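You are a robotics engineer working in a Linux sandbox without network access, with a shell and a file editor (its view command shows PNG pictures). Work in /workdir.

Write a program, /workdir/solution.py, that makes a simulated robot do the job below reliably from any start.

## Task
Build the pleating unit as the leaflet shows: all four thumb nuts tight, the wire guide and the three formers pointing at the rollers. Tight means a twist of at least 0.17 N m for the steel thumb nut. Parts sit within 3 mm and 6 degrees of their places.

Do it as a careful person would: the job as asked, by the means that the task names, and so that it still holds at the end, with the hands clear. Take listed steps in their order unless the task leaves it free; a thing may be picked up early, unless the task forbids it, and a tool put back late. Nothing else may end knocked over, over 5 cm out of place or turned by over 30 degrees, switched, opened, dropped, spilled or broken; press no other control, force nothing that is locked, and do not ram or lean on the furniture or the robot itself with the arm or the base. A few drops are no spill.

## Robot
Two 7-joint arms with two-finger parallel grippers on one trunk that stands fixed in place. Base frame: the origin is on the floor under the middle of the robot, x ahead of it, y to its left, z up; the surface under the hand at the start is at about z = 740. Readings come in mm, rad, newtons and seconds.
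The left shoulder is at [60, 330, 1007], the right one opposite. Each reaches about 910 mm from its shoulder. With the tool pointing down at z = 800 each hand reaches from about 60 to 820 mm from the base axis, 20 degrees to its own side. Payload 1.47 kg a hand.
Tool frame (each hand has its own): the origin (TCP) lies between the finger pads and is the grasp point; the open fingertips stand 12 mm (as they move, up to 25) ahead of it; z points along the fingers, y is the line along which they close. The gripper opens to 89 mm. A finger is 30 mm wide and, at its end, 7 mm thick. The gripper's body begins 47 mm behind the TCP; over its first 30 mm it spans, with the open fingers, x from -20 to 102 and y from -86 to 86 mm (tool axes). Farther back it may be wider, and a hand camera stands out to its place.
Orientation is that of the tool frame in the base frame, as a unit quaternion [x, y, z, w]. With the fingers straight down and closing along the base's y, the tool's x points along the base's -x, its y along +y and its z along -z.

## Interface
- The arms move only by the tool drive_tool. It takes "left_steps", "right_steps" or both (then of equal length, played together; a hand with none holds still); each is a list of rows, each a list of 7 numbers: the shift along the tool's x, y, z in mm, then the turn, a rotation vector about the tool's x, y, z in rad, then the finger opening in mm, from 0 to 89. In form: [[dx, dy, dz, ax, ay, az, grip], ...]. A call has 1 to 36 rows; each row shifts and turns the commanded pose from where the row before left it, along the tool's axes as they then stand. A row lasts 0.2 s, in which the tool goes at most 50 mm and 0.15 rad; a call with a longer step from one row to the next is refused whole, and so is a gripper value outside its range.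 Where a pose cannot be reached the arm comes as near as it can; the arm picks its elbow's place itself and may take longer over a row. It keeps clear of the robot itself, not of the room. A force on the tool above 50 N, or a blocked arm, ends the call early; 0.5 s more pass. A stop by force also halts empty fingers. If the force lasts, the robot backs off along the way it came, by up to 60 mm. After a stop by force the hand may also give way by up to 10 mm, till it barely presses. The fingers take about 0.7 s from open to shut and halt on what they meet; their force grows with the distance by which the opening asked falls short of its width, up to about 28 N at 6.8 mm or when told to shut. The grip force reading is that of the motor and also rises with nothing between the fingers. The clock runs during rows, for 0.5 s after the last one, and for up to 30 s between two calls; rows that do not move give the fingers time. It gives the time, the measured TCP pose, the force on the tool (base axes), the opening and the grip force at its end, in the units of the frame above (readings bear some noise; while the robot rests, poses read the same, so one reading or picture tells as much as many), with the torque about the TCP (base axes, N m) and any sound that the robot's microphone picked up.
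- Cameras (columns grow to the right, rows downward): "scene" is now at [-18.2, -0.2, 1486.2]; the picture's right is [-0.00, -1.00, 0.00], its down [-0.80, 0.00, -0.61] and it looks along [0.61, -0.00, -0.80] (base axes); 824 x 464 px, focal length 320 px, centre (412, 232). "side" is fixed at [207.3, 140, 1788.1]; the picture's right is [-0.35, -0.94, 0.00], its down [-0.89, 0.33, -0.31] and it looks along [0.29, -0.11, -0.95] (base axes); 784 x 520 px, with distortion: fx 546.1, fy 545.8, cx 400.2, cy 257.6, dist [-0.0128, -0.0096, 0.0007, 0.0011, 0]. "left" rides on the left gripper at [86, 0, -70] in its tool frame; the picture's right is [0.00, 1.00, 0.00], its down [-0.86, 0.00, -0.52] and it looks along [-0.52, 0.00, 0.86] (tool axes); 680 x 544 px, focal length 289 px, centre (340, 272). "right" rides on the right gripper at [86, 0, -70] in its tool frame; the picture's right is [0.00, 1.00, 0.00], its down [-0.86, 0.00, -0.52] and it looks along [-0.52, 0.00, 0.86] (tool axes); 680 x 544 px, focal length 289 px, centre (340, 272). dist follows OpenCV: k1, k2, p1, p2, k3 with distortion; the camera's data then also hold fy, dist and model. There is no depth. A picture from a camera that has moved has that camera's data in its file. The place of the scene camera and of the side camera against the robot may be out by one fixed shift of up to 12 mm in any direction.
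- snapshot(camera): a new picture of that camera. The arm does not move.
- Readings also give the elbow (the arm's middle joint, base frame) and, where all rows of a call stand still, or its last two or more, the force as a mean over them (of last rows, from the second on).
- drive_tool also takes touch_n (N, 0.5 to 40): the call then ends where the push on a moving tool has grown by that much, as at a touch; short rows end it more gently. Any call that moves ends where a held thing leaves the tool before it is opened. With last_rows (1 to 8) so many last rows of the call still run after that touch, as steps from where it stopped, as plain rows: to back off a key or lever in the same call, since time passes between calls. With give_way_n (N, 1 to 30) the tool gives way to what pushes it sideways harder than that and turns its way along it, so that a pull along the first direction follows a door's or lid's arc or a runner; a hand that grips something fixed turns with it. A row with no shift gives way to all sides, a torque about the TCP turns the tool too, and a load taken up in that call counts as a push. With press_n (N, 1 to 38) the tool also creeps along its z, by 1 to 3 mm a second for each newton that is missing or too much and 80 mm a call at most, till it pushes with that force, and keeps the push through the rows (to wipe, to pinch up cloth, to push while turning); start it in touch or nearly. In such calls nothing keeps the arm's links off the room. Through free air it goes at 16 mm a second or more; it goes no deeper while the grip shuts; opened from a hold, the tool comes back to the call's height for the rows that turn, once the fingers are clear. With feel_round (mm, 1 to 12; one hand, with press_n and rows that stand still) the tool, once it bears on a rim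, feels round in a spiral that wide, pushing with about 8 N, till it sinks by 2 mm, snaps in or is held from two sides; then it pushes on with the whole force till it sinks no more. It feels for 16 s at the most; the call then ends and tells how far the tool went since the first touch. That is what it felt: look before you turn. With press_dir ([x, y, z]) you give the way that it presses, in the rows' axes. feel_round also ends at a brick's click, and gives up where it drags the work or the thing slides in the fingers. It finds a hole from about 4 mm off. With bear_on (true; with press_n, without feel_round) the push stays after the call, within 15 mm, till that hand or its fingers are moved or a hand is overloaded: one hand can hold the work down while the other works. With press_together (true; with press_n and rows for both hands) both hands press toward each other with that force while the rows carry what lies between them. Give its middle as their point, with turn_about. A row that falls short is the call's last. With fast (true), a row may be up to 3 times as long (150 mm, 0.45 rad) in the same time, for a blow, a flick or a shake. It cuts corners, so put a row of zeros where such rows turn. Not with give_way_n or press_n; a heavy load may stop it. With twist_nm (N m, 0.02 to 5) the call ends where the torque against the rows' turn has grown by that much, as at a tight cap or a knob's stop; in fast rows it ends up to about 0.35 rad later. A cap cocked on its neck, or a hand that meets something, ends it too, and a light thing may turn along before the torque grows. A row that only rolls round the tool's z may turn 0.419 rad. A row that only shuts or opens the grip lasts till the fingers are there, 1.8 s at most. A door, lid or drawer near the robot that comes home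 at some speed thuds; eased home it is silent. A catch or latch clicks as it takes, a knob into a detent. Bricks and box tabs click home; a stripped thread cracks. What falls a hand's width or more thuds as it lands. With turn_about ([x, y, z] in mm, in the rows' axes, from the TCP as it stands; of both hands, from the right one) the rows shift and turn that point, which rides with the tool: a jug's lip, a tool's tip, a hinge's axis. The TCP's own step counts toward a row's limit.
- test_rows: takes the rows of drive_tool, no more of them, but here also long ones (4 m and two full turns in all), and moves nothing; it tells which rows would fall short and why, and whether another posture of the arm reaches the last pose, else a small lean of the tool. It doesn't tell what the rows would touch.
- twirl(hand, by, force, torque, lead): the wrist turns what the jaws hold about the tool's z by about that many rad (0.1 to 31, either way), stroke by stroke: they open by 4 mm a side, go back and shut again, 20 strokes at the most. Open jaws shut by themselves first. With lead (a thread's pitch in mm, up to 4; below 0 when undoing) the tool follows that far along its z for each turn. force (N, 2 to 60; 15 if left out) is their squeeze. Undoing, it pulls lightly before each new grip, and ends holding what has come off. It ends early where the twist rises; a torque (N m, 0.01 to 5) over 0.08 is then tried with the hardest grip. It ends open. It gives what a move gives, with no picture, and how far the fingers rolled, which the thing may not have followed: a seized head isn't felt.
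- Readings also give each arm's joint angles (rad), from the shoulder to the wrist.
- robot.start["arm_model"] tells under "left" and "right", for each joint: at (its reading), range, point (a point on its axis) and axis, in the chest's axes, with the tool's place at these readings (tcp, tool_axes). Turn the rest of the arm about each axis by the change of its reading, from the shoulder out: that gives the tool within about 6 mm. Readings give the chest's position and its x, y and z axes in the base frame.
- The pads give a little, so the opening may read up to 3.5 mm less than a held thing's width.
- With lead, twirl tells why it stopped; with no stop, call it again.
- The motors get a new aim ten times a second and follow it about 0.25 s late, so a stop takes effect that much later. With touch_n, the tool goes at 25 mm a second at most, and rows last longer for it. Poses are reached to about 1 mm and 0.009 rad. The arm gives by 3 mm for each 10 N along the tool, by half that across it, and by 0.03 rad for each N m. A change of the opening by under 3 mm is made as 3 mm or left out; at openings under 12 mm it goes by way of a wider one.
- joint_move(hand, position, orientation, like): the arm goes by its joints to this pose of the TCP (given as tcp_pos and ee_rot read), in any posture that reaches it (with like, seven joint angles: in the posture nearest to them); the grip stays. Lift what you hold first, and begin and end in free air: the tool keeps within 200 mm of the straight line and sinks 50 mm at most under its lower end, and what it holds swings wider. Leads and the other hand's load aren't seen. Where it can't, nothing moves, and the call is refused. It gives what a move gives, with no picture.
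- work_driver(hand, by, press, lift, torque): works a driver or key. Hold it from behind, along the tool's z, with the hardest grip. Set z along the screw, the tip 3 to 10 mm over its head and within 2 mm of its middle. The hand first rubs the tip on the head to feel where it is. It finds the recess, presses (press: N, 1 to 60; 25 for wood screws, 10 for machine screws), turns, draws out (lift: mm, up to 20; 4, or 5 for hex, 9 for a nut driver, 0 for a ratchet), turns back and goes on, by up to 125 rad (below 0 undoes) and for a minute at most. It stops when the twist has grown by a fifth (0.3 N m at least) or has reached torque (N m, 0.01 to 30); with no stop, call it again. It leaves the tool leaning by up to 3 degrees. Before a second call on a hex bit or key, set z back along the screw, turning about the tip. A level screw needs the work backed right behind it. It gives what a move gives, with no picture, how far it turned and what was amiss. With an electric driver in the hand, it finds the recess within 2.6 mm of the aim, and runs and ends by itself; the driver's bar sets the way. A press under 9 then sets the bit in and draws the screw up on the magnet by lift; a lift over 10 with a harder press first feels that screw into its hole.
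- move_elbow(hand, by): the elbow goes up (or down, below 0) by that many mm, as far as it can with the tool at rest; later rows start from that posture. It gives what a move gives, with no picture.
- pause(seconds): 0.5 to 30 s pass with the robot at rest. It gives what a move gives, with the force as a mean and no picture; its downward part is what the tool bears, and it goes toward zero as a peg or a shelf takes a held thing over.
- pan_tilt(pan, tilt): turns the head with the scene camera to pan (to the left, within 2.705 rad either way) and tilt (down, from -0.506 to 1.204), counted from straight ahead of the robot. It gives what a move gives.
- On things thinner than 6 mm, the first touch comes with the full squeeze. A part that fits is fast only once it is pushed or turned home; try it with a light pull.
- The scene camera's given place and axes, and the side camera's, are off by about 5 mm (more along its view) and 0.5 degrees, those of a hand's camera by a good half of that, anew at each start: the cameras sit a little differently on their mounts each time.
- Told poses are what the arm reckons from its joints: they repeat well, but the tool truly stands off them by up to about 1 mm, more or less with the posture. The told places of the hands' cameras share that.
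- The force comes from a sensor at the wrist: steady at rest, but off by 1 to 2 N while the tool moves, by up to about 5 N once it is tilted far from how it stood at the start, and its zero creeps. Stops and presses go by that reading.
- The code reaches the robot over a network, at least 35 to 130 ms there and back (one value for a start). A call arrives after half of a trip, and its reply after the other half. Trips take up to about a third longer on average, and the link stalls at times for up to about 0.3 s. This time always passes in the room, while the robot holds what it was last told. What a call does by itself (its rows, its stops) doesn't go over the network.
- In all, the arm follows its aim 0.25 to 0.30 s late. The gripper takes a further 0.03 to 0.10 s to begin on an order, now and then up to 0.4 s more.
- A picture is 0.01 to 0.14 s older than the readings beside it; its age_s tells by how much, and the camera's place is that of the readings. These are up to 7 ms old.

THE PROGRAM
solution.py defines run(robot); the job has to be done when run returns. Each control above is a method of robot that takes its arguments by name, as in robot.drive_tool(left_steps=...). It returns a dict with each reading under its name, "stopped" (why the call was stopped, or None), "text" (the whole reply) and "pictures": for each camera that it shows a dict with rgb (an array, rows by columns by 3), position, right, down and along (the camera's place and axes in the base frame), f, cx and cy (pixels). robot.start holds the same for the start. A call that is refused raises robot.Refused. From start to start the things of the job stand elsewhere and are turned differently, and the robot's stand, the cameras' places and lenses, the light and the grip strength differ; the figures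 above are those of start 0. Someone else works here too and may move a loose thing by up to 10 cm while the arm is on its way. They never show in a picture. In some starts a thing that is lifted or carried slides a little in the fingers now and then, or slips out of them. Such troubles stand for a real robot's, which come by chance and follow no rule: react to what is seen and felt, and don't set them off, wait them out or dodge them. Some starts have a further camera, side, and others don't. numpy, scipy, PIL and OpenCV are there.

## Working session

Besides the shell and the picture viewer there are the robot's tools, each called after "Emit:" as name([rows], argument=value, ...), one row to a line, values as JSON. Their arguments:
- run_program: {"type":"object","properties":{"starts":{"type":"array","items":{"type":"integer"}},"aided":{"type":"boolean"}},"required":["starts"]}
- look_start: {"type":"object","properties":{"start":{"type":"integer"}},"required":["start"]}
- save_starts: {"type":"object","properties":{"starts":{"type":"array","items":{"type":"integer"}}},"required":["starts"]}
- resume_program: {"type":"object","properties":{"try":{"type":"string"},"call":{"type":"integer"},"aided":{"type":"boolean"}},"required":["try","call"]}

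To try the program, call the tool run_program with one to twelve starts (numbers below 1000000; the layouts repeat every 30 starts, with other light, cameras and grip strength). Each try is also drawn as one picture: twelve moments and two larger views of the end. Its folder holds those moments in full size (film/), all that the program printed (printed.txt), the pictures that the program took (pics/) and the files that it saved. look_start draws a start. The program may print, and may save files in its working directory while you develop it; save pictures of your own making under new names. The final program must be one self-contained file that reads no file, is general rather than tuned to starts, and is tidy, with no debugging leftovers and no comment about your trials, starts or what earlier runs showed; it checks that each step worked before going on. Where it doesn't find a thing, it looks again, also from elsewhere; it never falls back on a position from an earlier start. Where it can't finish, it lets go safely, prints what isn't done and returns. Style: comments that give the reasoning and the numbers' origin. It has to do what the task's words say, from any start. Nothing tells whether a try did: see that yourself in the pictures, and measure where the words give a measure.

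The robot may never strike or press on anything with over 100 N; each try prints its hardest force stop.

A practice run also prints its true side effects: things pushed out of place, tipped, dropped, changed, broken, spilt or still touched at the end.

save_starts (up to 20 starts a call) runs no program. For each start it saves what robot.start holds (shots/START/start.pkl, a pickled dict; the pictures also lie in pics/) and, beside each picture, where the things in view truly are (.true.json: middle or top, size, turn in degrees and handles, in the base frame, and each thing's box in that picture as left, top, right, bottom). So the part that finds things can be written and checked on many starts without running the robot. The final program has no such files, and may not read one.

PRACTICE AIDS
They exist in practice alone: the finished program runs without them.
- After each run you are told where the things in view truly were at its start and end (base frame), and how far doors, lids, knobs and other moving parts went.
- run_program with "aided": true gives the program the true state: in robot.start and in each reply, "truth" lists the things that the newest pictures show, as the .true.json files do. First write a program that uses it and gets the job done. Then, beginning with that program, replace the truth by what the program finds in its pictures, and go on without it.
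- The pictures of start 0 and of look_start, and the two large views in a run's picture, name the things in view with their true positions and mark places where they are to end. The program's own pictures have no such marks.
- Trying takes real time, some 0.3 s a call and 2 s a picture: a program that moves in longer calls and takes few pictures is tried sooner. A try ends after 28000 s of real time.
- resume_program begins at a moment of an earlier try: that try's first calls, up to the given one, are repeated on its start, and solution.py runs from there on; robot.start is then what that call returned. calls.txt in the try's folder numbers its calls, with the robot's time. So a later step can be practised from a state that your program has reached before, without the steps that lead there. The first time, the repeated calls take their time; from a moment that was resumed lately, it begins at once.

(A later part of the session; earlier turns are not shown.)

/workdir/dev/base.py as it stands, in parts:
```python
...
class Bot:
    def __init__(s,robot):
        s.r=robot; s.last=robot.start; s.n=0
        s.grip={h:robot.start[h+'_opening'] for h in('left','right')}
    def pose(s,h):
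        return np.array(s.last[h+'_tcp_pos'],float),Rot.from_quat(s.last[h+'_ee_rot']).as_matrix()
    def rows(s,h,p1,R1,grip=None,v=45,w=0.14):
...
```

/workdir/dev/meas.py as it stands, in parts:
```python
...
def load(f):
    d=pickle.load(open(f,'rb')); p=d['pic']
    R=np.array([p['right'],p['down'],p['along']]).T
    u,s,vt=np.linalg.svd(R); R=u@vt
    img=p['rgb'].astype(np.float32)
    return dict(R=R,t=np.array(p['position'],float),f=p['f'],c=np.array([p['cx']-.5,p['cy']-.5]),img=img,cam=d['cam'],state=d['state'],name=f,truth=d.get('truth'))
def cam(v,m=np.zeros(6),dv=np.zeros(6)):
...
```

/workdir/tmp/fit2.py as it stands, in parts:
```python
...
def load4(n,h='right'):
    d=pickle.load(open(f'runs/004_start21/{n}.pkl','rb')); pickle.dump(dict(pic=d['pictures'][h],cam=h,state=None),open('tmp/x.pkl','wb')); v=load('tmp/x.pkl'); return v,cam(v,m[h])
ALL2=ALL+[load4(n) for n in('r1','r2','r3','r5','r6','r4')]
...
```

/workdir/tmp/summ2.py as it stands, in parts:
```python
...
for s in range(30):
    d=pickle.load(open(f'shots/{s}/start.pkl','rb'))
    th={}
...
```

View /workdir/tmp/a.png

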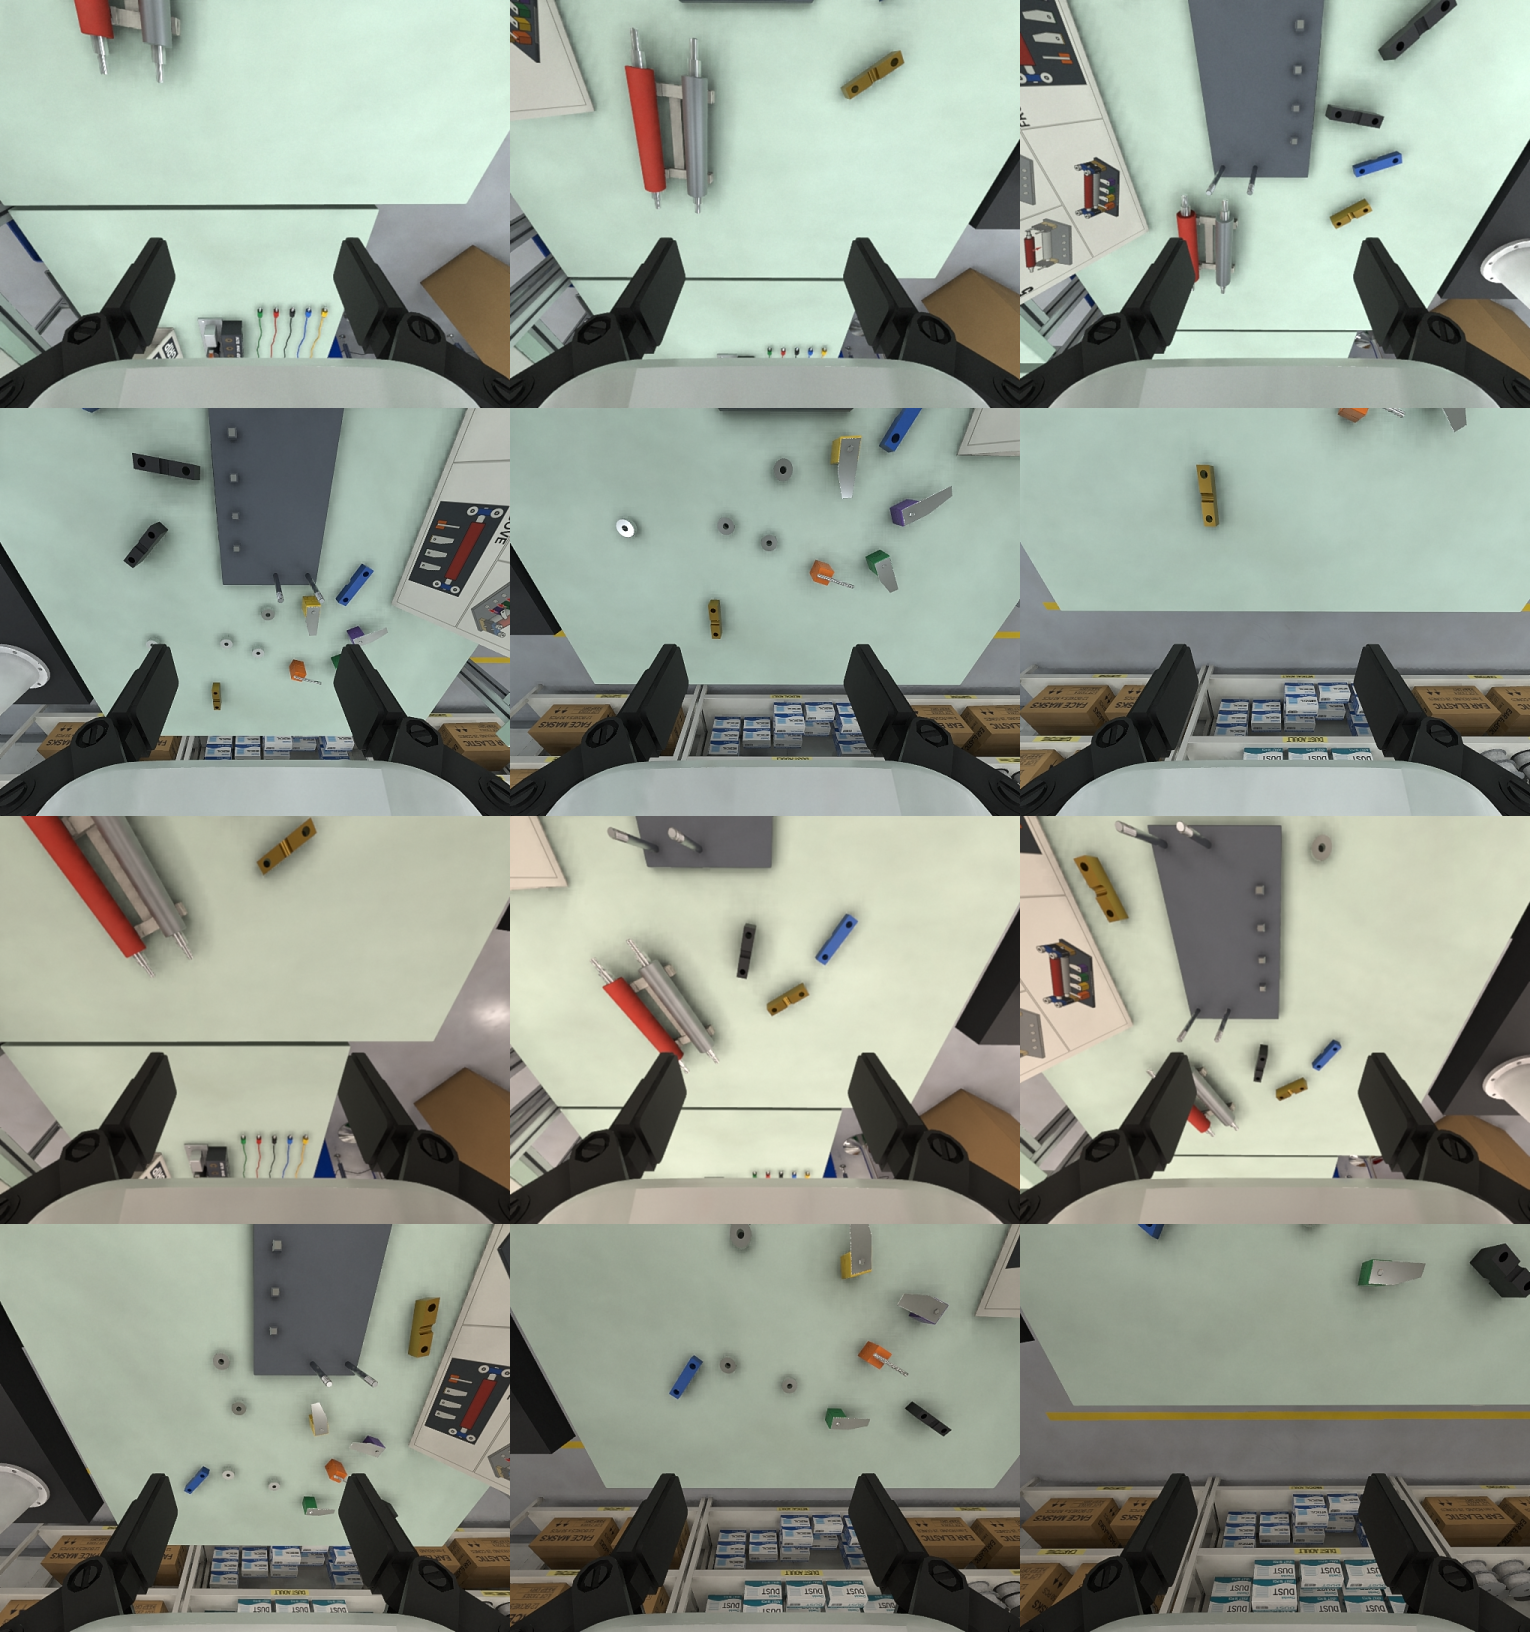

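```bash
cd /workdir; cat > tmp/col.py <<'E'
import pickle,numpy as np,glob,cv2,json
from scipy.spatial.transform import Rotation as Rot
import matplotlib; matplotlib.use('Agg'); import matplotlib.pyplot as plt
np.set_printoptions(suppress=True,precision=2,linewidth=200)
S={}; tabs=[]
def views():
    for f in sorted(glob.glob('runs/007_start*/[lr]?.pkl')):
        d=pickle.load(open(f,'rb')); p=d['pic']; p['rgb']=cv2.imdecode(p['rgb'],1); yield f,p,d['truth']
    for s in range(30):
        d=pickle.load(open(f'shots/{s}/start.pkl','rb'))
        for h in('left','right'):
            t=json.load(open(f'shots/{s}/pics/000_{h}.true.json'))
            yield f'{s}{h}',d['pictures'][h],t
for f,p,T in views():
    if isinstance(T,dict): T=T.get('things',T)
    im=cv2.GaussianBlur(p['rgb'].astype(np.float32),(0,0),.8); R=np.array([p['right'],p['down'],p['along']]).T
    top=im[:300].reshape(-1,3); g=top[:,1]; tab=np.median(top[(g>np.percentile(g,45))&(g<np.percentile(g,85))],0); tabs.append(np.r_[tab,(top[:,1]>250).mean()])
    for t in T:
        c=np.array(t['centre'],float); a=np.radians(t['yaw']); ey=np.array([-np.sin(a),np.cos(a),0]); ex=np.array([np.cos(a),np.sin(a),0]); n=t['name']
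        if 'saddle' in n: P=[c+ey*s*14+[0,0,z] for s in(-1,1) for z in (0,t['size'][2]/2-2)]
        elif 'nut' in n: P=[c+7*e+[0,0,5] for e in(ex,ey,-ex,-ey)]
        elif 'roller' in n: P=[c+ex*s for s in(-60,-20,20,60)]
        else:
            b=c-19*ey; b[2]=746; e=np.array(p['position'])-b
            if np.hypot(*e[:2])<.5*e[2] or e@ey>0: continue
            P=[b]; 
            if 'orange' not in n:
                q=(c+[0,0,t['size'][2]/2-1]+ey*5-p['position'])@R; uv=q[:2]/q[2]*p['f']+[340,272]
                if 3<uv[0]<676 and 3<uv[1]<300: S.setdefault('blade',[]).append(im[int(uv[1]),int(uv[0])]/tab)
        for x in P:
            q=(x-p['position'])@R; uv=q[:2]/q[2]*p['f']+[340,272]
            if 3<uv[0]<676 and 3<uv[1]<300 and q[2]<450: S.setdefault(n,[]).append(im[int(uv[1]),int(uv[0])]/tab)
tabs=np.array(tabs); print(np.percentile(np.c_[tabs,tabs[:,0]/tabs[:,1],tabs[:,2]/tabs[:,1]],[0,5,50,95,100],axis=0))
fig,ax=plt.subplots(1,2,figsize=(16,8))
for n,v in S.items():
    v=np.array(v); hsv=cv2.cvtColor(v[None].astype(np.float32),cv2.COLOR_RGB2HSV)[0]; hsv[:,0]=(hsv[:,0]+30)%360-30
    print(n,len(v),np.percentile(hsv,[3,15,50,85,97],axis=0).T.ravel())
    ax[0].plot(hsv[:,0],hsv[:,1],'.',label=n); ax[1].plot(hsv[:,0],hsv[:,2],'.')
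ax[0].legend(); plt.tight_layout(); plt.savefig('tmp/a.png',dpi=90)
E
python tmp/col.py
```

```text
Traceback (most recent call last):
  File "/workdir/tmp/col.py", line 3, in <module>
    import matplotlib; matplotlib.use('Agg'); import matplotlib.pyplot as plt
    ^^^^^^^^^^^^^^^^^
ModuleNotFoundError: No module named 'matplotlib'
```

```bash
cd /workdir; sed -i '/matplotlib/d;/ax\[/d;/fig,ax/d' tmp/col.py; python tmp/col.py
```

```text
[[125.87 138.45 129.28   0.     0.85   0.84]
 [140.33 155.25 142.74   0.     0.88   0.86]
 [165.83 181.71 165.55   0.     0.91   0.92]
 [212.05 224.85 208.12   0.     0.98   0.96]
 [241.13 254.5  235.36   0.63   1.02   0.98]]
bare metal roller 92 [-22.64 261.58 297.14 314.43 326.7    0.06   0.07   0.08   0.09   0.1    0.62   0.65   0.71   0.77   0.8 ]
red rubber roller 70 [2.47 2.69 3.04 3.47 3.99 0.69 0.7  0.71 0.73 0.74 0.8  0.86 0.91 0.95 0.96]
gold saddle 453 [34.86 35.36 36.25 37.8  41.24  0.59  0.62  0.66  0.69  0.71  0.54  0.6   0.68  0.94  1.14]
black saddle 415 [ 78.83 253.54 282.87 299.71 314.08   0.02   0.04   0.08   0.1    0.12   0.16   0.22   0.27   0.29   0.31]
blue saddle 400 [221.96 222.64 223.73 225.16 226.49   0.55   0.6    0.66   0.69   0.72   0.64   0.8    0.85   0.88   0.92]
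blade 22 [-29.43 -25.45 -19.26  -5.   324.57   0.05   0.06   0.07   0.08   0.08   0.64   0.67   0.76   0.85   1.08]
yellow pleat former 5 [10.04 24.26 40.63 42.89 43.54  0.11  0.27  0.67  0.74  0.77  0.8   0.81  0.9   1.    1.05]
steel thumb nut 749 [-28.36 -22.62  -1.2  321.02 328.83   0.01   0.05   0.07   0.08   0.09   0.36   0.63   0.75   0.98   1.51]
green pleat former 12 [136.89 140.38 142.85 144.15 225.85   0.1    0.21   0.55   0.58   0.58   0.41   0.43   0.47   0.65   0.85]
purple pleat former 13 [263.08 263.76 265.91 312.83 317.58   0.06   0.06   0.36   0.48   0.48   0.52   0.53   0.66   0.73   0.8 ]
orange wire guide 10 [17.58 19.71 19.99 20.49 21.22  0.63  0.73  0.77  0.79  0.81  0.74  0.77  0.89  0.93  0.94]
```

```bash
mkdir -p /workdir/src; cd /workdir; cat > src/a_head.py <<'E'
"""Builds the pleating unit as its leaflet shows.

Order: gold saddles, bare roller, black saddles, red roller, blue saddles, four
thumb nuts, then the three formers and the wire guide.

All seeing is done with the hand cameras, by laying models of the parts over the
pictures: colour gives a first guess, edges the exact pose. Units: mm, rad, N, s.
Poses are 4 x 4 matrices. Sizes of parts were measured in hand-camera pictures.
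"""
from dataclasses import dataclass, field

import cv2
import numpy as np
from scipy.optimize import least_squares
from scipy.spatial.transform import Rotation

TABLE = 740.0                # height of the table, from the task's description
TABLE_AREA = (220, 1010, -590, 600)   # x and y limits of its top, a little inside the edges
SIDES = {"left": 1, "right": -1}
X, Y, Z = np.eye(3)


# ---------------------------------------------------------------- poses

def pose(at=(0, 0, 0), turn=(0, 0, 0)):
    """A pose from a place and a rotation vector."""
    T = np.eye(4)
    T[:3, :3] = cv2.Rodrigues(np.asarray(turn, float))[0]
    T[:3, 3] = at
    return T


def pose_of_axes(at, x, y, z):
    T = np.eye(4)
    T[:3] = np.column_stack([x, y, z, at])
    return T


def inv(T):
    out = np.eye(4)
    out[:3, :3] = T[:3, :3].T
    out[:3, 3] = -T[:3, 3] @ T[:3, :3]
    return out


def apply(T, points):
    return np.asarray(points, float) @ T[:3, :3].T + T[:3, 3]


def shifted(T, by):
    """The pose moved along the base axes."""
    out = T.copy()
    out[:3, 3] += by
    return out


def at_height(T, z):
    return shifted(T, (z - T[2, 3]) * Z)


def rotvec(T):
    return Rotation.from_matrix(T[:3, :3]).as_rotvec()


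def heading(v):
    return np.arctan2(v[1], v[0])


def wrap(angle):
    return (angle + np.pi) % (2 * np.pi) - np.pi


def unit(v):
    return v / (np.linalg.norm(v, axis=-1, keepdims=True) + 1e-12)


def distance(A, B):
    return np.linalg.norm(A[:3, 3] - B[:3, 3])


def downward(at, yaw):
    """Fingers straight down; at yaw 0 the camera is on the robot's side of the hand."""
    return pose(at, yaw * Z) @ np.diag([-1.0, 1, -1, 1])


E
cat > src/b_shapes.py <<'E'
# ---------------------------------------------------------------- shapes

BARE, RED, ORANGE, AMBER, GREEN, BLUE, PURPLE, BLACK, SLATE, STEEL, UNSEEN = range(1, 12)


def rectangle(x0, x1, y0, y1):
    return np.array([[x0, y0], [x1, y0], [x1, y1], [x0, y1]], float)


def circle(radius, x=0.0, y=0.0, sides=32):
    a = np.arange(sides) * 2 * np.pi / sides
    return np.column_stack([x + radius * np.cos(a), y + radius * np.sin(a)])


@dataclass
class Solid:
    corners: np.ndarray
    planes: np.ndarray       # rows (n, d); inside is where n . p < d
    box: tuple               # pose and half sizes of a box round it
    paint: int


class Shape:
    """Convex prisms for outline and collisions, and points along the edges a camera can see."""

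    def __init__(self, step=3.0):
        self.step = step
        self.solids, self.holes = [], []
        self.edges = np.zeros((0, 4, 3))   # point, direction, normals of the two faces

    def line(self, a, b, normal, other=None):
        a, b = np.asarray(a, float), np.asarray(b, float)
        count = max(1, round(np.linalg.norm(b - a) / self.step))
        rows = np.empty((count, 4, 3))
        rows[:, 0] = a + (np.arange(count)[:, None] + 0.5) / count * (b - a)
        rows[:, 1:] = unit(b - a), normal, normal if other is None else other
        self.edges = np.concatenate([self.edges, rows])

    def trace(self, points, normal, closed=True):
        """A line drawn on a face."""
        for i in range(0 if closed else 1, len(points)):
            self.line(points[i - 1], points[i], normal)

    def hole(self, outline, z, normal):
        ring = np.column_stack([outline, np.full(len(outline), z)])
        self.holes.append((ring, normal))
        self.trace(ring, normal)

    def prism(self, outline, z0, z1, paint, T=np.eye(4), rims=(True, True)):
        """Outline (anticlockwise) drawn out from z0 to z1, then placed by T."""
        n = len(outline)
        rings = [apply(T, np.column_stack([outline, np.full(n, z)])) for z in (z0, z1)]
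        up = T[:3, 2]
        walls = unit(np.cross(rings[0] - np.roll(rings[0], 1, 0), up))
        for i in range(n):
            self.line(rings[0][i], rings[1][i], walls[i], walls[(i + 1) % n])
            for ring, cap, drawn in zip(rings, (-up, up), rims):
                if drawn:
                    self.line(ring[i - 1], ring[i], walls[i], cap)
        normals = np.vstack([walls, -up, up])
        reach = (normals * np.vstack([rings[0], rings[0][0], rings[1][0]])).sum(1)
        low, high = np.r_[outline.min(0), z0], np.r_[outline.max(0), z1]
        self.solids.append(Solid(np.vstack(rings), np.column_stack([normals, reach]),
                                 (T @ pose((low + high) / 2), (high - low) / 2), paint))
        return self

    def boxes(self, T):
        return [(T @ s.box[0], s.box[1]) for s in self.solids]

    def corners(self, T):
        return apply(T, np.vstack([s.corners for s in self.solids]))


PLATE_TOP = 13.3             # over the table; the plate's frame is on the table under its middle
PLATE_HALF = (77.2, 129.65)
STUD_X, STUD_Y, STUD_TOP = (9.5, 61.5), 112.0, 101.0
PEG_X, PEG_TOP = -50.5, 28.0
NIP_X = sum(STUD_X) / 2      # the rollers lie midway between the studs


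def plate_shape():
    shape = Shape(step=5.0)
    w, l = PLATE_HALF
    shape.prism(rectangle(-w, w, -l, l), 2.3, PLATE_TOP, SLATE)
    for x in STUD_X:
        for y in (-STUD_Y, STUD_Y):
            shape.prism(circle(3.9, x, y, 24), PLATE_TOP, STUD_TOP - 0.5, STEEL, rims=(False, False))
    for y in (-66, -22, 22, 66):
        outline = rectangle(PEG_X - 5, PEG_X + 5, y - 5, y + 5)
        shape.prism(outline, PLATE_TOP, PEG_TOP - 1, STEEL, rims=(False, False))
    return shape


def saddle_shape(height, paint, notches):
    """Long side along y, origin in the middle; notches: +1 on top, -1 underneath."""
    shape = Shape(step=2.0).prism(rectangle(-8, 8, -36, 36), -height / 2, height / 2, paint)
    for side in (-1, 1):
        for y in (-26, 26):
            shape.hole(circle(4.5, 0, y, 20), side * height / 2, side * Z)
    for side in notches:
        z = side * height / 2
        at = shape.edges[:, 0]
        shape.edges = shape.edges[(abs(at[:, 1]) > 5.5) | (abs(at[:, 2] - z) > 0.1)]
        a = np.linspace(0, np.pi, 9)
        for s in (-1, 1):
            shape.line((-8, s * 5.3, z), (8, s * 5.3, z), side * Z)
            arc = np.column_stack([np.full(9, s * 8), 5.3 * np.cos(a), z - side * 5.3 * np.sin(a)])
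            shape.trace(arc, s * X, closed=False)
    return shape


def nut_shape():
    shape = Shape().prism(circle(12), -7, 7, STEEL)
    for side in (-1, 1):
        shape.hole(circle(4.15, sides=20), side * 7, side * Z)
    return shape


def roller_shape(paint):
    """Axis along x: journals, shoulders and the body."""
    shape, along_x = Shape(step=4.0), pose(turn=np.pi / 2 * Y)
    shape.prism(circle(16), -85, 85, paint, along_x)
    for radius, a, b in ((8, 85, 103), (5, 103, 124)):
        shape.prism(circle(radius), a, b, STEEL, along_x, rims=(False, True))
        shape.prism(circle(radius), -b, -a, STEEL, along_x, rims=(True, False))
    return shape


def former_shape(height, paint, tube=False):
    """A block on a square socket, origin under its middle; blade or tube on top, toward +y."""
    shape = Shape(step=2.0).prism(rectangle(-12, 12, -12, 12), 0, height, paint)
    shape.hole(rectangle(-5.3, 5.3, -5.3, 5.3), 0, -Z)
    if tube:
        return shape.prism(circle(2.5, sides=16), -11, 50, STEEL, pose((0, 0, height + 2.5), -np.pi / 2 * X))
    blade = np.array([[-11, -10], [11, -10], [11, 20], [2, 50], [-11, 50]], float)
    return shape.prism(blade, height, height + 1.2, STEEL, rims=(False, True))


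def resting(shape, up):
    """The pose on a floor at z = 0 in which the shape's own direction `up` points upward."""
    up = unit(np.asarray(up, float))
    axis = unit(np.cross(up, Z)) if abs(up[2]) < 0.999 else Y
    T = pose(turn=axis * np.arccos(up[2]))
    return shifted(T, -shape.corners(T)[:, 2].min() * Z)


@dataclass
class Kind:
    name: str
    family: str
    count: int
    shape: Shape
    ups: list                # own directions that can point up at rest; the one it needs comes first
    twins: list = field(default_factory=lambda: [np.eye(4)])   # turns that leave it looking the same

    def __post_init__(self):
        self.paint = self.shape.solids[0].paint
        self.rests = [resting(self.shape, up) for up in self.ups]


HALF_TURNS = [np.eye(4)] + [pose(turn=np.pi * axis) for axis in (Z, X, Y)]
GOLD_SADDLE = Kind("gold saddle", "saddle", 2, saddle_shape(22, AMBER, (1,)), [Z, X, -Z], HALF_TURNS[:2])
BLACK_SADDLE = Kind("black saddle", "saddle", 2, saddle_shape(32, BLACK, (1, -1)), [Z, X], HALF_TURNS)
BLUE_SADDLE = Kind("blue saddle", "saddle", 2, saddle_shape(16, BLUE, (-1,)), [Z, X, -Z], HALF_TURNS[:2])
BARE_ROLLER = Kind("bare roller", "roller", 1, roller_shape(STEEL), [Z], HALF_TURNS[:2])
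RED_ROLLER = Kind("red roller", "roller", 1, roller_shape(RED), [Z], HALF_TURNS[:2])
NUT = Kind("thumb nut", "nut", 4, nut_shape(), [Z, X])
FORMER_UPS = [Z, X, -X, Y, -Z]
PURPLE_FORMER = Kind("purple former", "former", 1, former_shape(28, PURPLE), FORMER_UPS)
GREEN_FORMER = Kind("green former", "former", 1, former_shape(31, GREEN), FORMER_UPS)
YELLOW_FORMER = Kind("yellow former", "former", 1, former_shape(34, AMBER), FORMER_UPS)
WIRE_GUIDE = Kind("orange wire guide", "former", 1, former_shape(36.2, ORANGE, tube=True), FORMER_UPS)
# Steel parts come last: they are looked for in what the coloured ones leave unexplained.
KINDS = [RED_ROLLER, GOLD_SADDLE, BLUE_SADDLE, WIRE_GUIDE, YELLOW_FORMER, GREEN_FORMER,
         PURPLE_FORMER, BLACK_SADDLE, BARE_ROLLER, NUT]
PLATE = plate_shape()

CAMERA_AT = np.array([86.0, 0, -70])     # in the tool frame, from the task's description


def tip_reach(opening):
    """How far the fingertips stand ahead of the TCP; found by touching the table."""
    return float(np.interp(opening, [0, 16, 24, 32, 50, 72, 89], [24.3, 25.1, 25.1, 24.7, 22.8, 18, 12.3]))


def box(low, high):
    low, high = np.minimum(low, high), np.maximum(low, high)
    return pose((low + high) / 2), (high - low) / 2


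def finger_boxes(opening):
    """Each finger in the tool frame: thin tip, thicker pad, and the linkage behind it."""
    tip, y = tip_reach(opening), opening / 2
    return [b for s in (-1, 1) for b in (
        box((-15, s * y, tip - 14), (15, s * (y + 7), tip)),
        box((-15, s * y, tip - 36), (15, s * (y + 14), tip - 14)),
        box((-18, s * y, tip - 50), (18, s * (y + 28), tip - 30)),
        box((-18, s * 8, -47), (18, s * (0.5 * y + 64), tip - 48)))]


# The rest of the hand: the body's first 30 mm and the camera as the task gives them, then
# the wider motor housing and wrist as they look in the scene camera.
BODY_BOXES = [box((-20, -60, -77), (20, 60, -47)), box((68, -20, -92), (103, 20, -47)),
              box((20, -20, -110), (86, 20, -60)), box((-40, -60, -110), (40, 60, -77)),
              box((-62, -50, -290), (50, 50, -110))]


def clearance(boxes, others):
    """Least gap between two sets of boxes (separating axes); below 0 they overlap."""
    if not others:
        return np.inf
    (A, a), (B, b) = ([np.array(column) for column in zip(*group)] for group in (boxes, others))
    between = B[None, :, :3, 3] - A[:, None, :3, 3]
    near = np.linalg.norm(between, axis=2) < np.linalg.norm(a, axis=1)[:, None] + np.linalg.norm(b, axis=1) + 30
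    i, j = np.nonzero(near)
    if not len(i):
        return 30.0
    u, v = A[i, :3, :3].transpose(0, 2, 1), B[j, :3, :3].transpose(0, 2, 1)
    axes = unit(np.concatenate([u, v, np.cross(u[:, :, None], v[:, None]).reshape(-1, 9, 3)], 1))
    gap = (abs(axes @ between[i, j][:, :, None]) - abs(axes @ A[i, :3, :3]) @ a[i][:, :, None]
           - abs(axes @ B[j, :3, :3]) @ b[j][:, :, None])[:, :, 0]
    gap[np.linalg.norm(axes, axis=2) < 0.5] = -np.inf     # parallel edges give no axis
    return min(30.0, gap.max(1).min())


E
cat > src/c_view.py <<'E'
# ---------------------------------------------------------------- one picture

CAMERA_AXES = pose(turn=-np.arctan2(86, 143) * Y) @ pose_of_axes((0, 0, 0), Y, -X, Z)


class View:
    """A hand camera's picture with the camera's pose and a colour class for each pixel."""

    def __init__(self, picture, tcp, opening, mount=None, tint=None):
        self.rgb = picture["rgb"].astype(np.float32)
        self.focal = picture["f"]
        self.centre = np.array([picture["cx"], picture["cy"]]) - 0.5   # pixel middles are whole numbers
        self.size = np.array(self.rgb.shape[1::-1])
        self.opening = opening
        # The picture's axes are given more finely than the tool's quaternion.
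        u, _, vt = np.linalg.svd(np.column_stack([picture[k] for k in ("right", "down", "along")]))
        self.tool = pose_of_axes(tcp, *(u @ vt @ CAMERA_AXES[:3, :3].T).T)
        self.set_mount(mount)
        self.tint = self.table_tint() if tint is None else tint
        self.paint = self.classify()

    def set_mount(self, mount):
        """mount: how the camera truly sits against its drawing; None while that is unknown."""
        self.camera = self.tool @ pose(CAMERA_AT) @ CAMERA_AXES @ (np.eye(4) if mount is None else mount)
        self.eye = self.camera[:3, 3]
        self.fingers = Shape(step=100)
        for T, half in finger_boxes(self.opening):
            self.fingers.prism(rectangle(-half[0], half[0], -half[1], half[1]), -half[2], half[2], BLACK, T)
        # The gripper's body fills the rows from 465 on; an unknown mount shifts the fingers by 15 px.
        hand = self.outline(self.fingers, self.tool, 15 if mount is None else 3)
        hand[465:] = True
        self.open = ~hand

    def project(self, points):
        q = (points - self.eye) @ self.camera[:3, :3]
        return q[..., :2] / np.maximum(q[..., 2:], 5.0) * self.focal + self.centre

    def on_level(self, pixels, z):
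        """Where the rays through these pixels meet the height z (far away if they don't)."""
        q = (np.asarray(pixels, float) - self.centre) / self.focal
        rays = np.concatenate([q, np.ones(q.shape[:-1] + (1,))], -1) @ self.camera[:3, :3].T
        return self.eye + rays * (z - self.eye[2]) / np.minimum(rays[..., 2:], -1e-3)

    def inside(self, pixels, border=3):
        return ((pixels >= border) & (pixels < self.size - 1 - border)).all(-1)

    def look_up(self, image, pixels):
        u, v = np.moveaxis(np.clip(np.round(pixels), 0, self.size - 1).astype(int), -1, 0)
        return image[v, u]

    def outline(self, shape, T, grow=0):
        """Mask of the pixels that the shape covers."""
        mask = np.zeros(self.rgb.shape[:2], np.uint8)
        for solid in shape.solids:
            fill(mask, self.project(apply(T, solid.corners)), 1)
        if grow:
            mask = cv2.dilate(mask, cv2.getStructuringElement(cv2.MORPH_ELLIPSE, (2 * grow + 1,) * 2))
        return mask > 0

    def over_table(self, stride=1):
        pixels = np.stack(np.meshgrid(*(np.arange(0, n, stride) for n in self.size)), -1)
        x, y, _ = np.moveaxis(self.on_level(pixels, TABLE), -1, 0)
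        x0, x1, y0, y1 = TABLE_AREA
        return (x > x0) & (x < x1) & (y > y0) & (y < y1) & self.open[::stride, ::stride]

    def table_tint(self):
        """The table's colour with green as 1. It is the commonest colour; clipped pixels don't count."""
        rgb = self.rgb[::4, ::4][self.over_table(4)]
        rgb = rgb[(rgb[:, 1] > np.percentile(rgb[:, 1], 30))]
        rgb = rgb[rgb[:, 1] <= max(245, np.percentile(rgb[:, 1], 15))]
        return np.median(rgb / rgb[:, 1:2], 0)

    def classify(self):
        """Colours are taken against the table's, which removes the camera's cast and exposure."""
        smooth = cv2.GaussianBlur(self.rgb, (0, 0), 0.8)
        rgb = smooth / self.tint.astype(np.float32)
        hue, sat, value = cv2.split(cv2.cvtColor(rgb, cv2.COLOR_RGB2HSV))
        # The table is pale green, so against it grey steel lacks green, by 7 % or so.
        soft = cv2.GaussianBlur(rgb, (0, 0), 1.0)
        pink = (soft[..., 0] + soft[..., 2]) / (2 * soft[..., 1] + 1) - 1
        table = value[self.open & (sat < 0.05) & (value > 60)]
        value = value / (np.percentile(table, 70) if len(table) > 500 else np.percentile(value, 90))
        paint = np.full(hue.shape, BARE, np.uint8)
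        paint[(pink > 0.033) & ((smooth[..., 1] < 245) | (value > 1.1)) | (value > 1.3)] = STEEL
        paint[(value < 0.6) & (sat > 0.13) & (hue > 200) & (hue < 280)] = SLATE
        paint[value < 0.36] = BLACK
        # Hues: red 3, orange 20, gold 36 and yellow 42, green 143, blue 224, purple 264.
        for code, first, last, least in ((RED, -20, 11, 0.4), (ORANGE, 11, 28, 0.4), (AMBER, 28, 65, 0.35),
                                         (GREEN, 110, 175, 0.3), (BLUE, 205, 243, 0.42), (PURPLE, 250, 290, 0.3)):
            paint[((hue - first) % 360 < last - first) & (sat > least) & (value > 0.22)] = code
        return paint

    def edge_points(self, shape, T, hiders=()):
        """The shape's edge points that face the camera and that nothing hides, with their directions."""
        eye = apply(inv(T), self.eye)
        at, along, one, other = shape.edges.transpose(1, 0, 2)
        front = [((eye - at) * normal).sum(1) > 0 for normal in (one, other)]
        bend = (one * other).sum(1)
        facet = (bend > 0.9) & (bend < 0.9999)     # between facets of a round wall: seen only in outline
        keep = (front[0] ^ front[1]) | (front[0] & ~facet)
        at, along = at[keep], along[keep]
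        points = apply(T, at)
        pixels = self.project(points)
        seen = self.inside(pixels, 5) & (pixels[:, 1] < 465)
        seen &= self.look_up(self.open, pixels) | (apply(inv(self.tool), points)[:, 2] < 45)
        for body, B in [(shape, T), (self.fingers, self.tool), *hiders]:
            index = np.flatnonzero(seen)
            seen[index[hidden(body, B, points[index], self.eye)]] = False
        return at[seen], along[seen]

    def match_edges(self, T, at, along, span):
        """Looks across each model edge for the strongest change of colour within `span` pixels.

        Gives the normals in the picture, the pixels found and the steepness there.
        """
        pixels = self.project(apply(T, at))
        tangent = unit(self.project(apply(T, at + 0.1 * along)) - pixels)
        normal = tangent[:, ::-1] * (1, -1)
        steps = np.arange(-span - 1.5, span + 1.6, 0.5)
        profile = 0
        for aside in (-1, 0, 1):
            q = ((pixels + aside * tangent)[:, None] + steps[:, None] * normal[:, None]).astype(np.float32)
            profile = profile + cv2.remap(self.rgb, q[..., 0], q[..., 1], cv2.INTER_LINEAR,
                                          borderMode=cv2.BORDER_REPLICATE) / 3
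        slope = np.linalg.norm(profile[:, 2:] - profile[:, :-2], axis=2)
        steps = steps[1:-1]
        peak = (slope[:, 2:-2] >= slope[:, 1:-3]) & (slope[:, 2:-2] >= slope[:, 3:-1])
        # The root keeps a faint edge in place from losing to a strong one farther off.
        score = peak * np.sqrt(slope[:, 2:-2]) * np.exp(-(steps[2:-2] / span) ** 2)
        i, rows = score.argmax(1) + 2, np.arange(len(at))
        a, b, c = (slope[rows, i + k] for k in (-2, 0, 2))
        offset = steps[i] + np.clip(0.5 * (a - c) / np.minimum(a - 2 * b + c, -1e-6), -0.5, 0.5)
        return normal, pixels + offset[:, None] * normal, b * (score.max(1) > 0)

    def fit(self, shape, T, spread, axes=np.eye(4), spans=(5, 3, 2, 1.5), hiders=()):
        """Moves the pose till the model's edges lie on the picture's.

        spread: how far it may be off, as three shifts and three turns along `axes`.
        Gives the pose and the share of the model's edges that the picture bears out.
        """
        R, spread, change, support = axes[:3, :3], np.asarray(spread, float), np.zeros(6), 0.0
        start = T
        for span in spans:
            at, along = self.edge_points(shape, T, hiders)
            if len(at) < 12:
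                return T, 0.0
            normal, found, slope = self.match_edges(T, at, along, span)
            trust = np.clip((slope - 2) / 8, 0, 1)     # grain alone gives 2 grey levels a pixel
            for _ in range(4):
                points = apply(T, at)
                pixels = self.project(points)
                miss = ((found - pixels) * normal).sum(1)
                # Pixels along the normal for each mm that a point moves.
                depth = (points - self.eye) @ self.camera[:3, 2]
                lean = -((pixels - self.centre) * normal).sum(1)
                pull = np.column_stack([normal * self.focal, lean]) / depth[:, None] @ self.camera[:3, :3].T
                J = np.hstack([pull @ R, np.cross(points - T[:3, 3], pull) @ R]) * spread
                weight = trust / (1 + (miss / max(0.4, span / 3)) ** 2) ** 2
                change += spread * np.linalg.solve(J.T * weight @ J + np.eye(6),
                                                   J.T @ (weight * miss) - change / np.maximum(spread, 1e-9))
                T = pose(start[:3, 3] + R @ change[:3], R @ change[3:]) @ shifted(start, -start[:3, 3])
            support = np.mean((abs(miss) < 0.9) & (slope > 3.5))
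        return T, support

    def agreement(self, shape, T, blob=None, ignore=None):
        """How well the colours bear a pose out (0 to 1), and the share of the shape that is in view.

        With a blob (pixel coordinates), what the shape leaves of it uncovered counts against the pose.
        """
        eye = apply(inv(T), self.eye)
        polygons = [self.project(apply(T, s.corners)) for s in shape.solids]
        low = np.maximum(np.floor(np.vstack(polygons).min(0)), -300).astype(int)
        high = np.minimum(np.ceil(np.vstack(polygons).max(0)) + 1, self.size + 300).astype(int)
        a, b = np.maximum(low, 0), np.minimum(high, self.size)
        if (b <= a).any():
            return 0.0, 0.0
        drawn = np.zeros((high - low)[::-1], np.uint8)
        # Solids are stacked along their own z, so the farthest along that axis is drawn first.
        remote = [abs(apply(inv(s.box[0]), eye)[2]) - s.box[1][2] for s in shape.solids]
        if len(remote) == 2:
            remote = [0, 1 - 2 * (eye[2] > shape.solids[0].corners[:, 2].max())]
        for k in np.argsort(remote)[::-1]:
            fill(drawn, polygons[k] - low, shape.solids[k].paint)
            for ring, normal in shape.holes if k == 0 else ():
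                if (eye - ring[0]) @ normal > 0:
                    fill(drawn, self.project(apply(T, ring)) - low, BLACK)
        window = np.s_[a[1]:b[1], a[0]:b[0]]
        part = drawn[a[1] - low[1]:b[1] - low[1], a[0] - low[0]:b[0] - low[0]]
        seen = (part > 0) & self.open[window]
        if ignore is not None:
            seen &= ~ignore[window] | (self.paint[window] == part) & (part != STEEL)
        count = seen.sum()
        right = (self.paint[window] == part)[seen].sum()
        spare = 0
        if blob is not None:
            q = blob - low
            q = q[((q >= 0) & (q < high - low)).all(1)]
            spare = len(blob) - np.count_nonzero(drawn[q[:, 1], q[:, 0]])
        return right / max(count + spare, 1), count / max(np.count_nonzero(drawn), 1)


def fill(image, pixels, value):
    """Paints the convex hull of the pixels, placed to a sixteenth of a pixel."""
    hull = cv2.convexHull(np.round(np.clip(pixels, -3000, 3000) * 16).astype(np.int32))
    cv2.fillConvexPoly(image, hull, int(value), shift=4)


def hidden(shape, T, points, eye):
    """Which points a shape hides from the eye. It is shrunk by 0.3 mm, not to hide its own edges."""
    points, eye = apply(inv(T), points), apply(inv(T), eye)
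    out = np.zeros(len(points), bool)
    for solid in shape.solids:
        normals, reach = solid.planes[:, :3], solid.planes[:, 3] - 0.3
        rate = (points - eye) @ normals.T
        t = (reach - normals @ eye) / np.where(abs(rate) < 1e-9, 1e-9, rate)
        out |= np.where(rate < 0, t, 0).max(1) < np.minimum(np.where(rate < 0, 1, t).min(1), 1)
    return out


E
cat > dev/lib.py <<'E'
import glob,pickle,sys,json,time
src=''.join(open(f).read() for f in sorted(glob.glob('/workdir/src/*.py')))
open('/workdir/tmp/all.py','w').write(src)
exec(compile(src,'/workdir/tmp/all.py','exec'))
np.set_printoptions(suppress=True,precision=2,linewidth=200)
def loadv(f,mount=None,tint=None):
    d=pickle.load(open(f,'rb')); p=d['pic']
    if p['rgb'].ndim<3: p['rgb']=cv2.imdecode(p['rgb'],1)
    h=d['cam']; v=View(p,np.array(d['state'][h+'_tcp_pos'],float),d['state'][h+'_opening'],mount,tint); v.truth=d.get('truth'); v.hand=h; v.told=np.array(p['position']); v.state=d['state']
    return v
PAL=np.array([[0,0,0],[190,220,190],[230,0,0],[255,120,0],[230,200,0],[0,150,0],[0,60,255],[150,0,220],[20,20,20],[90,90,140],[255,200,255],[0,0,0]],np.uint8)
def show(ims,cols,out='tmp/a.png',sc=1):
    ims=[np.clip(i,0,255).astype(np.uint8) for i in ims]
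    while len(ims)%cols: ims.append(np.zeros_like(ims[0]))
    im=np.vstack([np.hstack(ims[i:i+cols]) for i in range(0,len(ims),cols)])[:,:,::-1]
    cv2.imwrite(out,cv2.resize(im,None,fx=sc,fy=sc,interpolation=cv2.INTER_AREA))
def draw(v,items,sc=1,gain=1):
    im=np.clip(cv2.resize(v.rgb,None,fx=sc,fy=sc,interpolation=cv2.INTER_CUBIC)*gain,0,255).astype(np.uint8)
    for shape,T in items:
        at,_=v.edge_points(shape,T)
        for u in (v.project(apply(T,at))+.5)*sc-.5: cv2.circle(im,tuple(np.round(u).astype(int).tolist()),1 if sc>2 else 0,(255,0,255),-1)
    return im
E
cat > tmp/t1.py <<'E'
exec(open('dev/lib.py').read())
g,m,dv=pickle.load(open('tmp/cal21.pkl','rb'))
ims=[]
for n in('g89','g32','g16'):
    v=loadv(f'runs/005_start21/{n}.pkl'); print(v.hand,v.tool[:3].ravel(),v.state[v.hand+'_ee_rot'],v.eye-v.told)
    v.set_mount(pose(m[v.hand][:3],m[v.hand][3:]))
    im=v.rgb*1.5; im[...,0][~v.open]+=70; ims.append(im)
for f in('0/l2','0/r1','9/l1','9/r1','10/l1','4/r1'):
    t=time.time();v=loadv('runs/007_start'+f+'.pkl');print(time.time()-t,v.tint)
    ims.append(PAL[v.paint]*np.where(v.over_table(),1,.7)[...,None])
show(ims,3,sc=.9)
E
python tmp/t1.py
```

```text
right [  -1.    -0.     0.   379.7   -0.     1.    -0.  -250.2   -0.    -0.    -1.   900.6] [-0.001, 1.0, 0.0, -0.001] [0.96 0.95 0.95]
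right [  -1.      0.01    0.    380.2     0.01    1.     -0.   -249.9    -0.     -0.     -1.    900.  ] [0.004, 1.0, 0.0, -0.001] [0.77 0.92 0.85]
right [  -1.     -0.      0.01  380.1    -0.      1.     -0.   -249.8    -0.01   -0.     -1.    900.  ] [-0.001, 1.0, 0.0, 0.004] [0.94 0.98 0.78]
0.05667734146118164 [0.9  1.   0.93]
0.05307197570800781 [0.89 1.   0.94]
0.05422616004943848 [0.98 1.   0.89]
0.06898736953735352 [0.94 1.   0.9 ]
0.0723104476928711 [1.01 1.   0.84]
0.05971670150756836 [0.87 1.   0.94]
```

View /workdir/tmp/a.png

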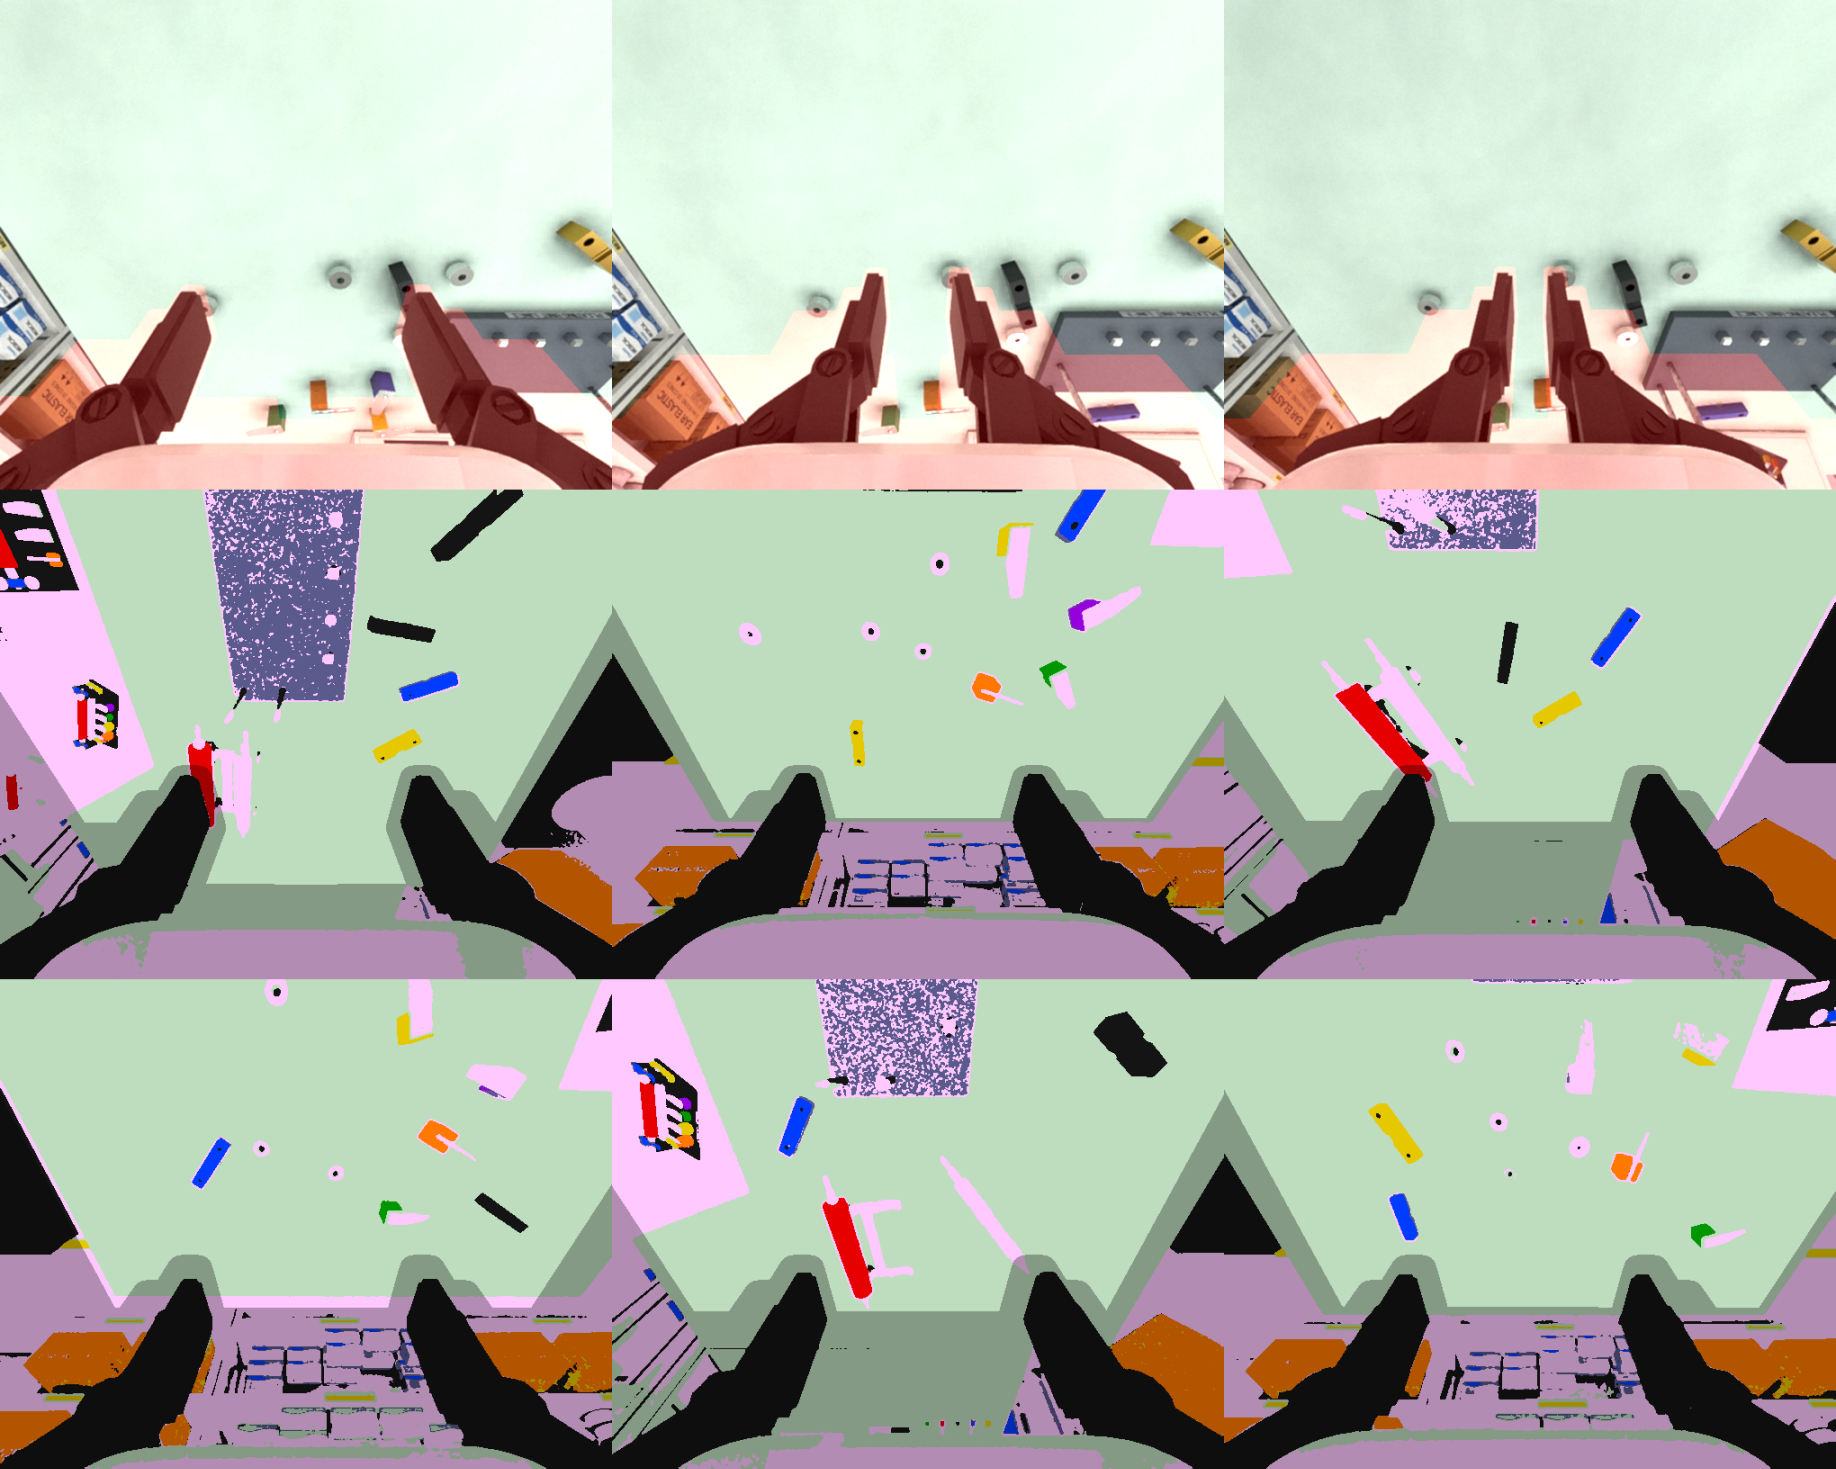

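```bash
cd /workdir; python - <<'E'
import re
s=open('src/b_shapes.py').read()
s=s.replace("""        box((-15, s * y, tip - 36), (15, s * (y + 14), tip - 14)),
        box((-18, s * y, tip - 50), (18, s * (y + 28), tip - 30)),
        box((-18, s * 8, -47), (18, s * (0.5 * y + 64), tip - 48)))]""","""        box((-16, s * y, tip - 52), (16, s * (y + 15), tip - 14)),
        box((-16, s * 8, -47), (16, s * (0.68 * y + 56), tip - 48)))]""")
open('src/b_shapes.py','w').write(s)
s=open('src/c_view.py').read()
s=s.replace("paint[(value < 0.6) & (sat > 0.13) & (hue > 200) & (hue < 280)] = SLATE","paint[(value < 0.6) & (sat > 0.1) & (hue > 200) & (hue < 305)] = SLATE")
open('src/c_view.py','w').write(s)
E
cat > tmp/t2.py <<'E'
exec(open('dev/lib.py').read())
ims=[]
gx,gy=np.meshgrid(np.arange(1060,180,-2.),np.arange(660,-660,-2.),indexing='ij'); G=np.stack([gx,gy,gx*0+740],-1)
for s in (0,1,2,4,5,6,9,10):
    V=[loadv(f) for f in sorted(glob.glob(f'runs/007_start{s}/[lr]?.pkl'))]
    out=np.zeros(gx.shape+(3,)); best=np.full(gx.shape,1e9)
    for v in V:
        uv=v.project(G); ok=v.inside(uv)&v.look_up(v.open,uv); d=np.linalg.norm(G-v.eye,axis=2); ok&=d<best
        out[ok]=v.look_up(v.rgb,uv)[ok]/v.tint*[.9,1,.92]; best[ok]=d[ok]
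    for x in range(200,1060,100): out[(1060-x)//2,::4]=0
    for y in range(-600,660,100): out[::4,(660-y)//2]=0
    ims.append(out)
v=loadv('runs/007_start4/r1.pkl'); ims.append(cv2.resize(v.rgb[10:230,240:570],(660,440),interpolation=cv2.INTER_CUBIC))
print(v.rgb[214,310:330].astype(int).tolist())
show(ims,3,sc=1)
E
python tmp/t2.py
```

```text
[[95, 101, 94], [95, 100, 94], [96, 102, 96], [98, 104, 97], [92, 97, 92], [72, 78, 73], [48, 54, 48], [40, 45, 41], [46, 50, 47], [63, 68, 63], [87, 92, 87], [99, 104, 99], [98, 104, 98], [97, 104, 97], [98, 103, 97], [95, 101, 96], [95, 102, 97], [97, 109, 102], [106, 121, 114], [117, 134, 126]]
```

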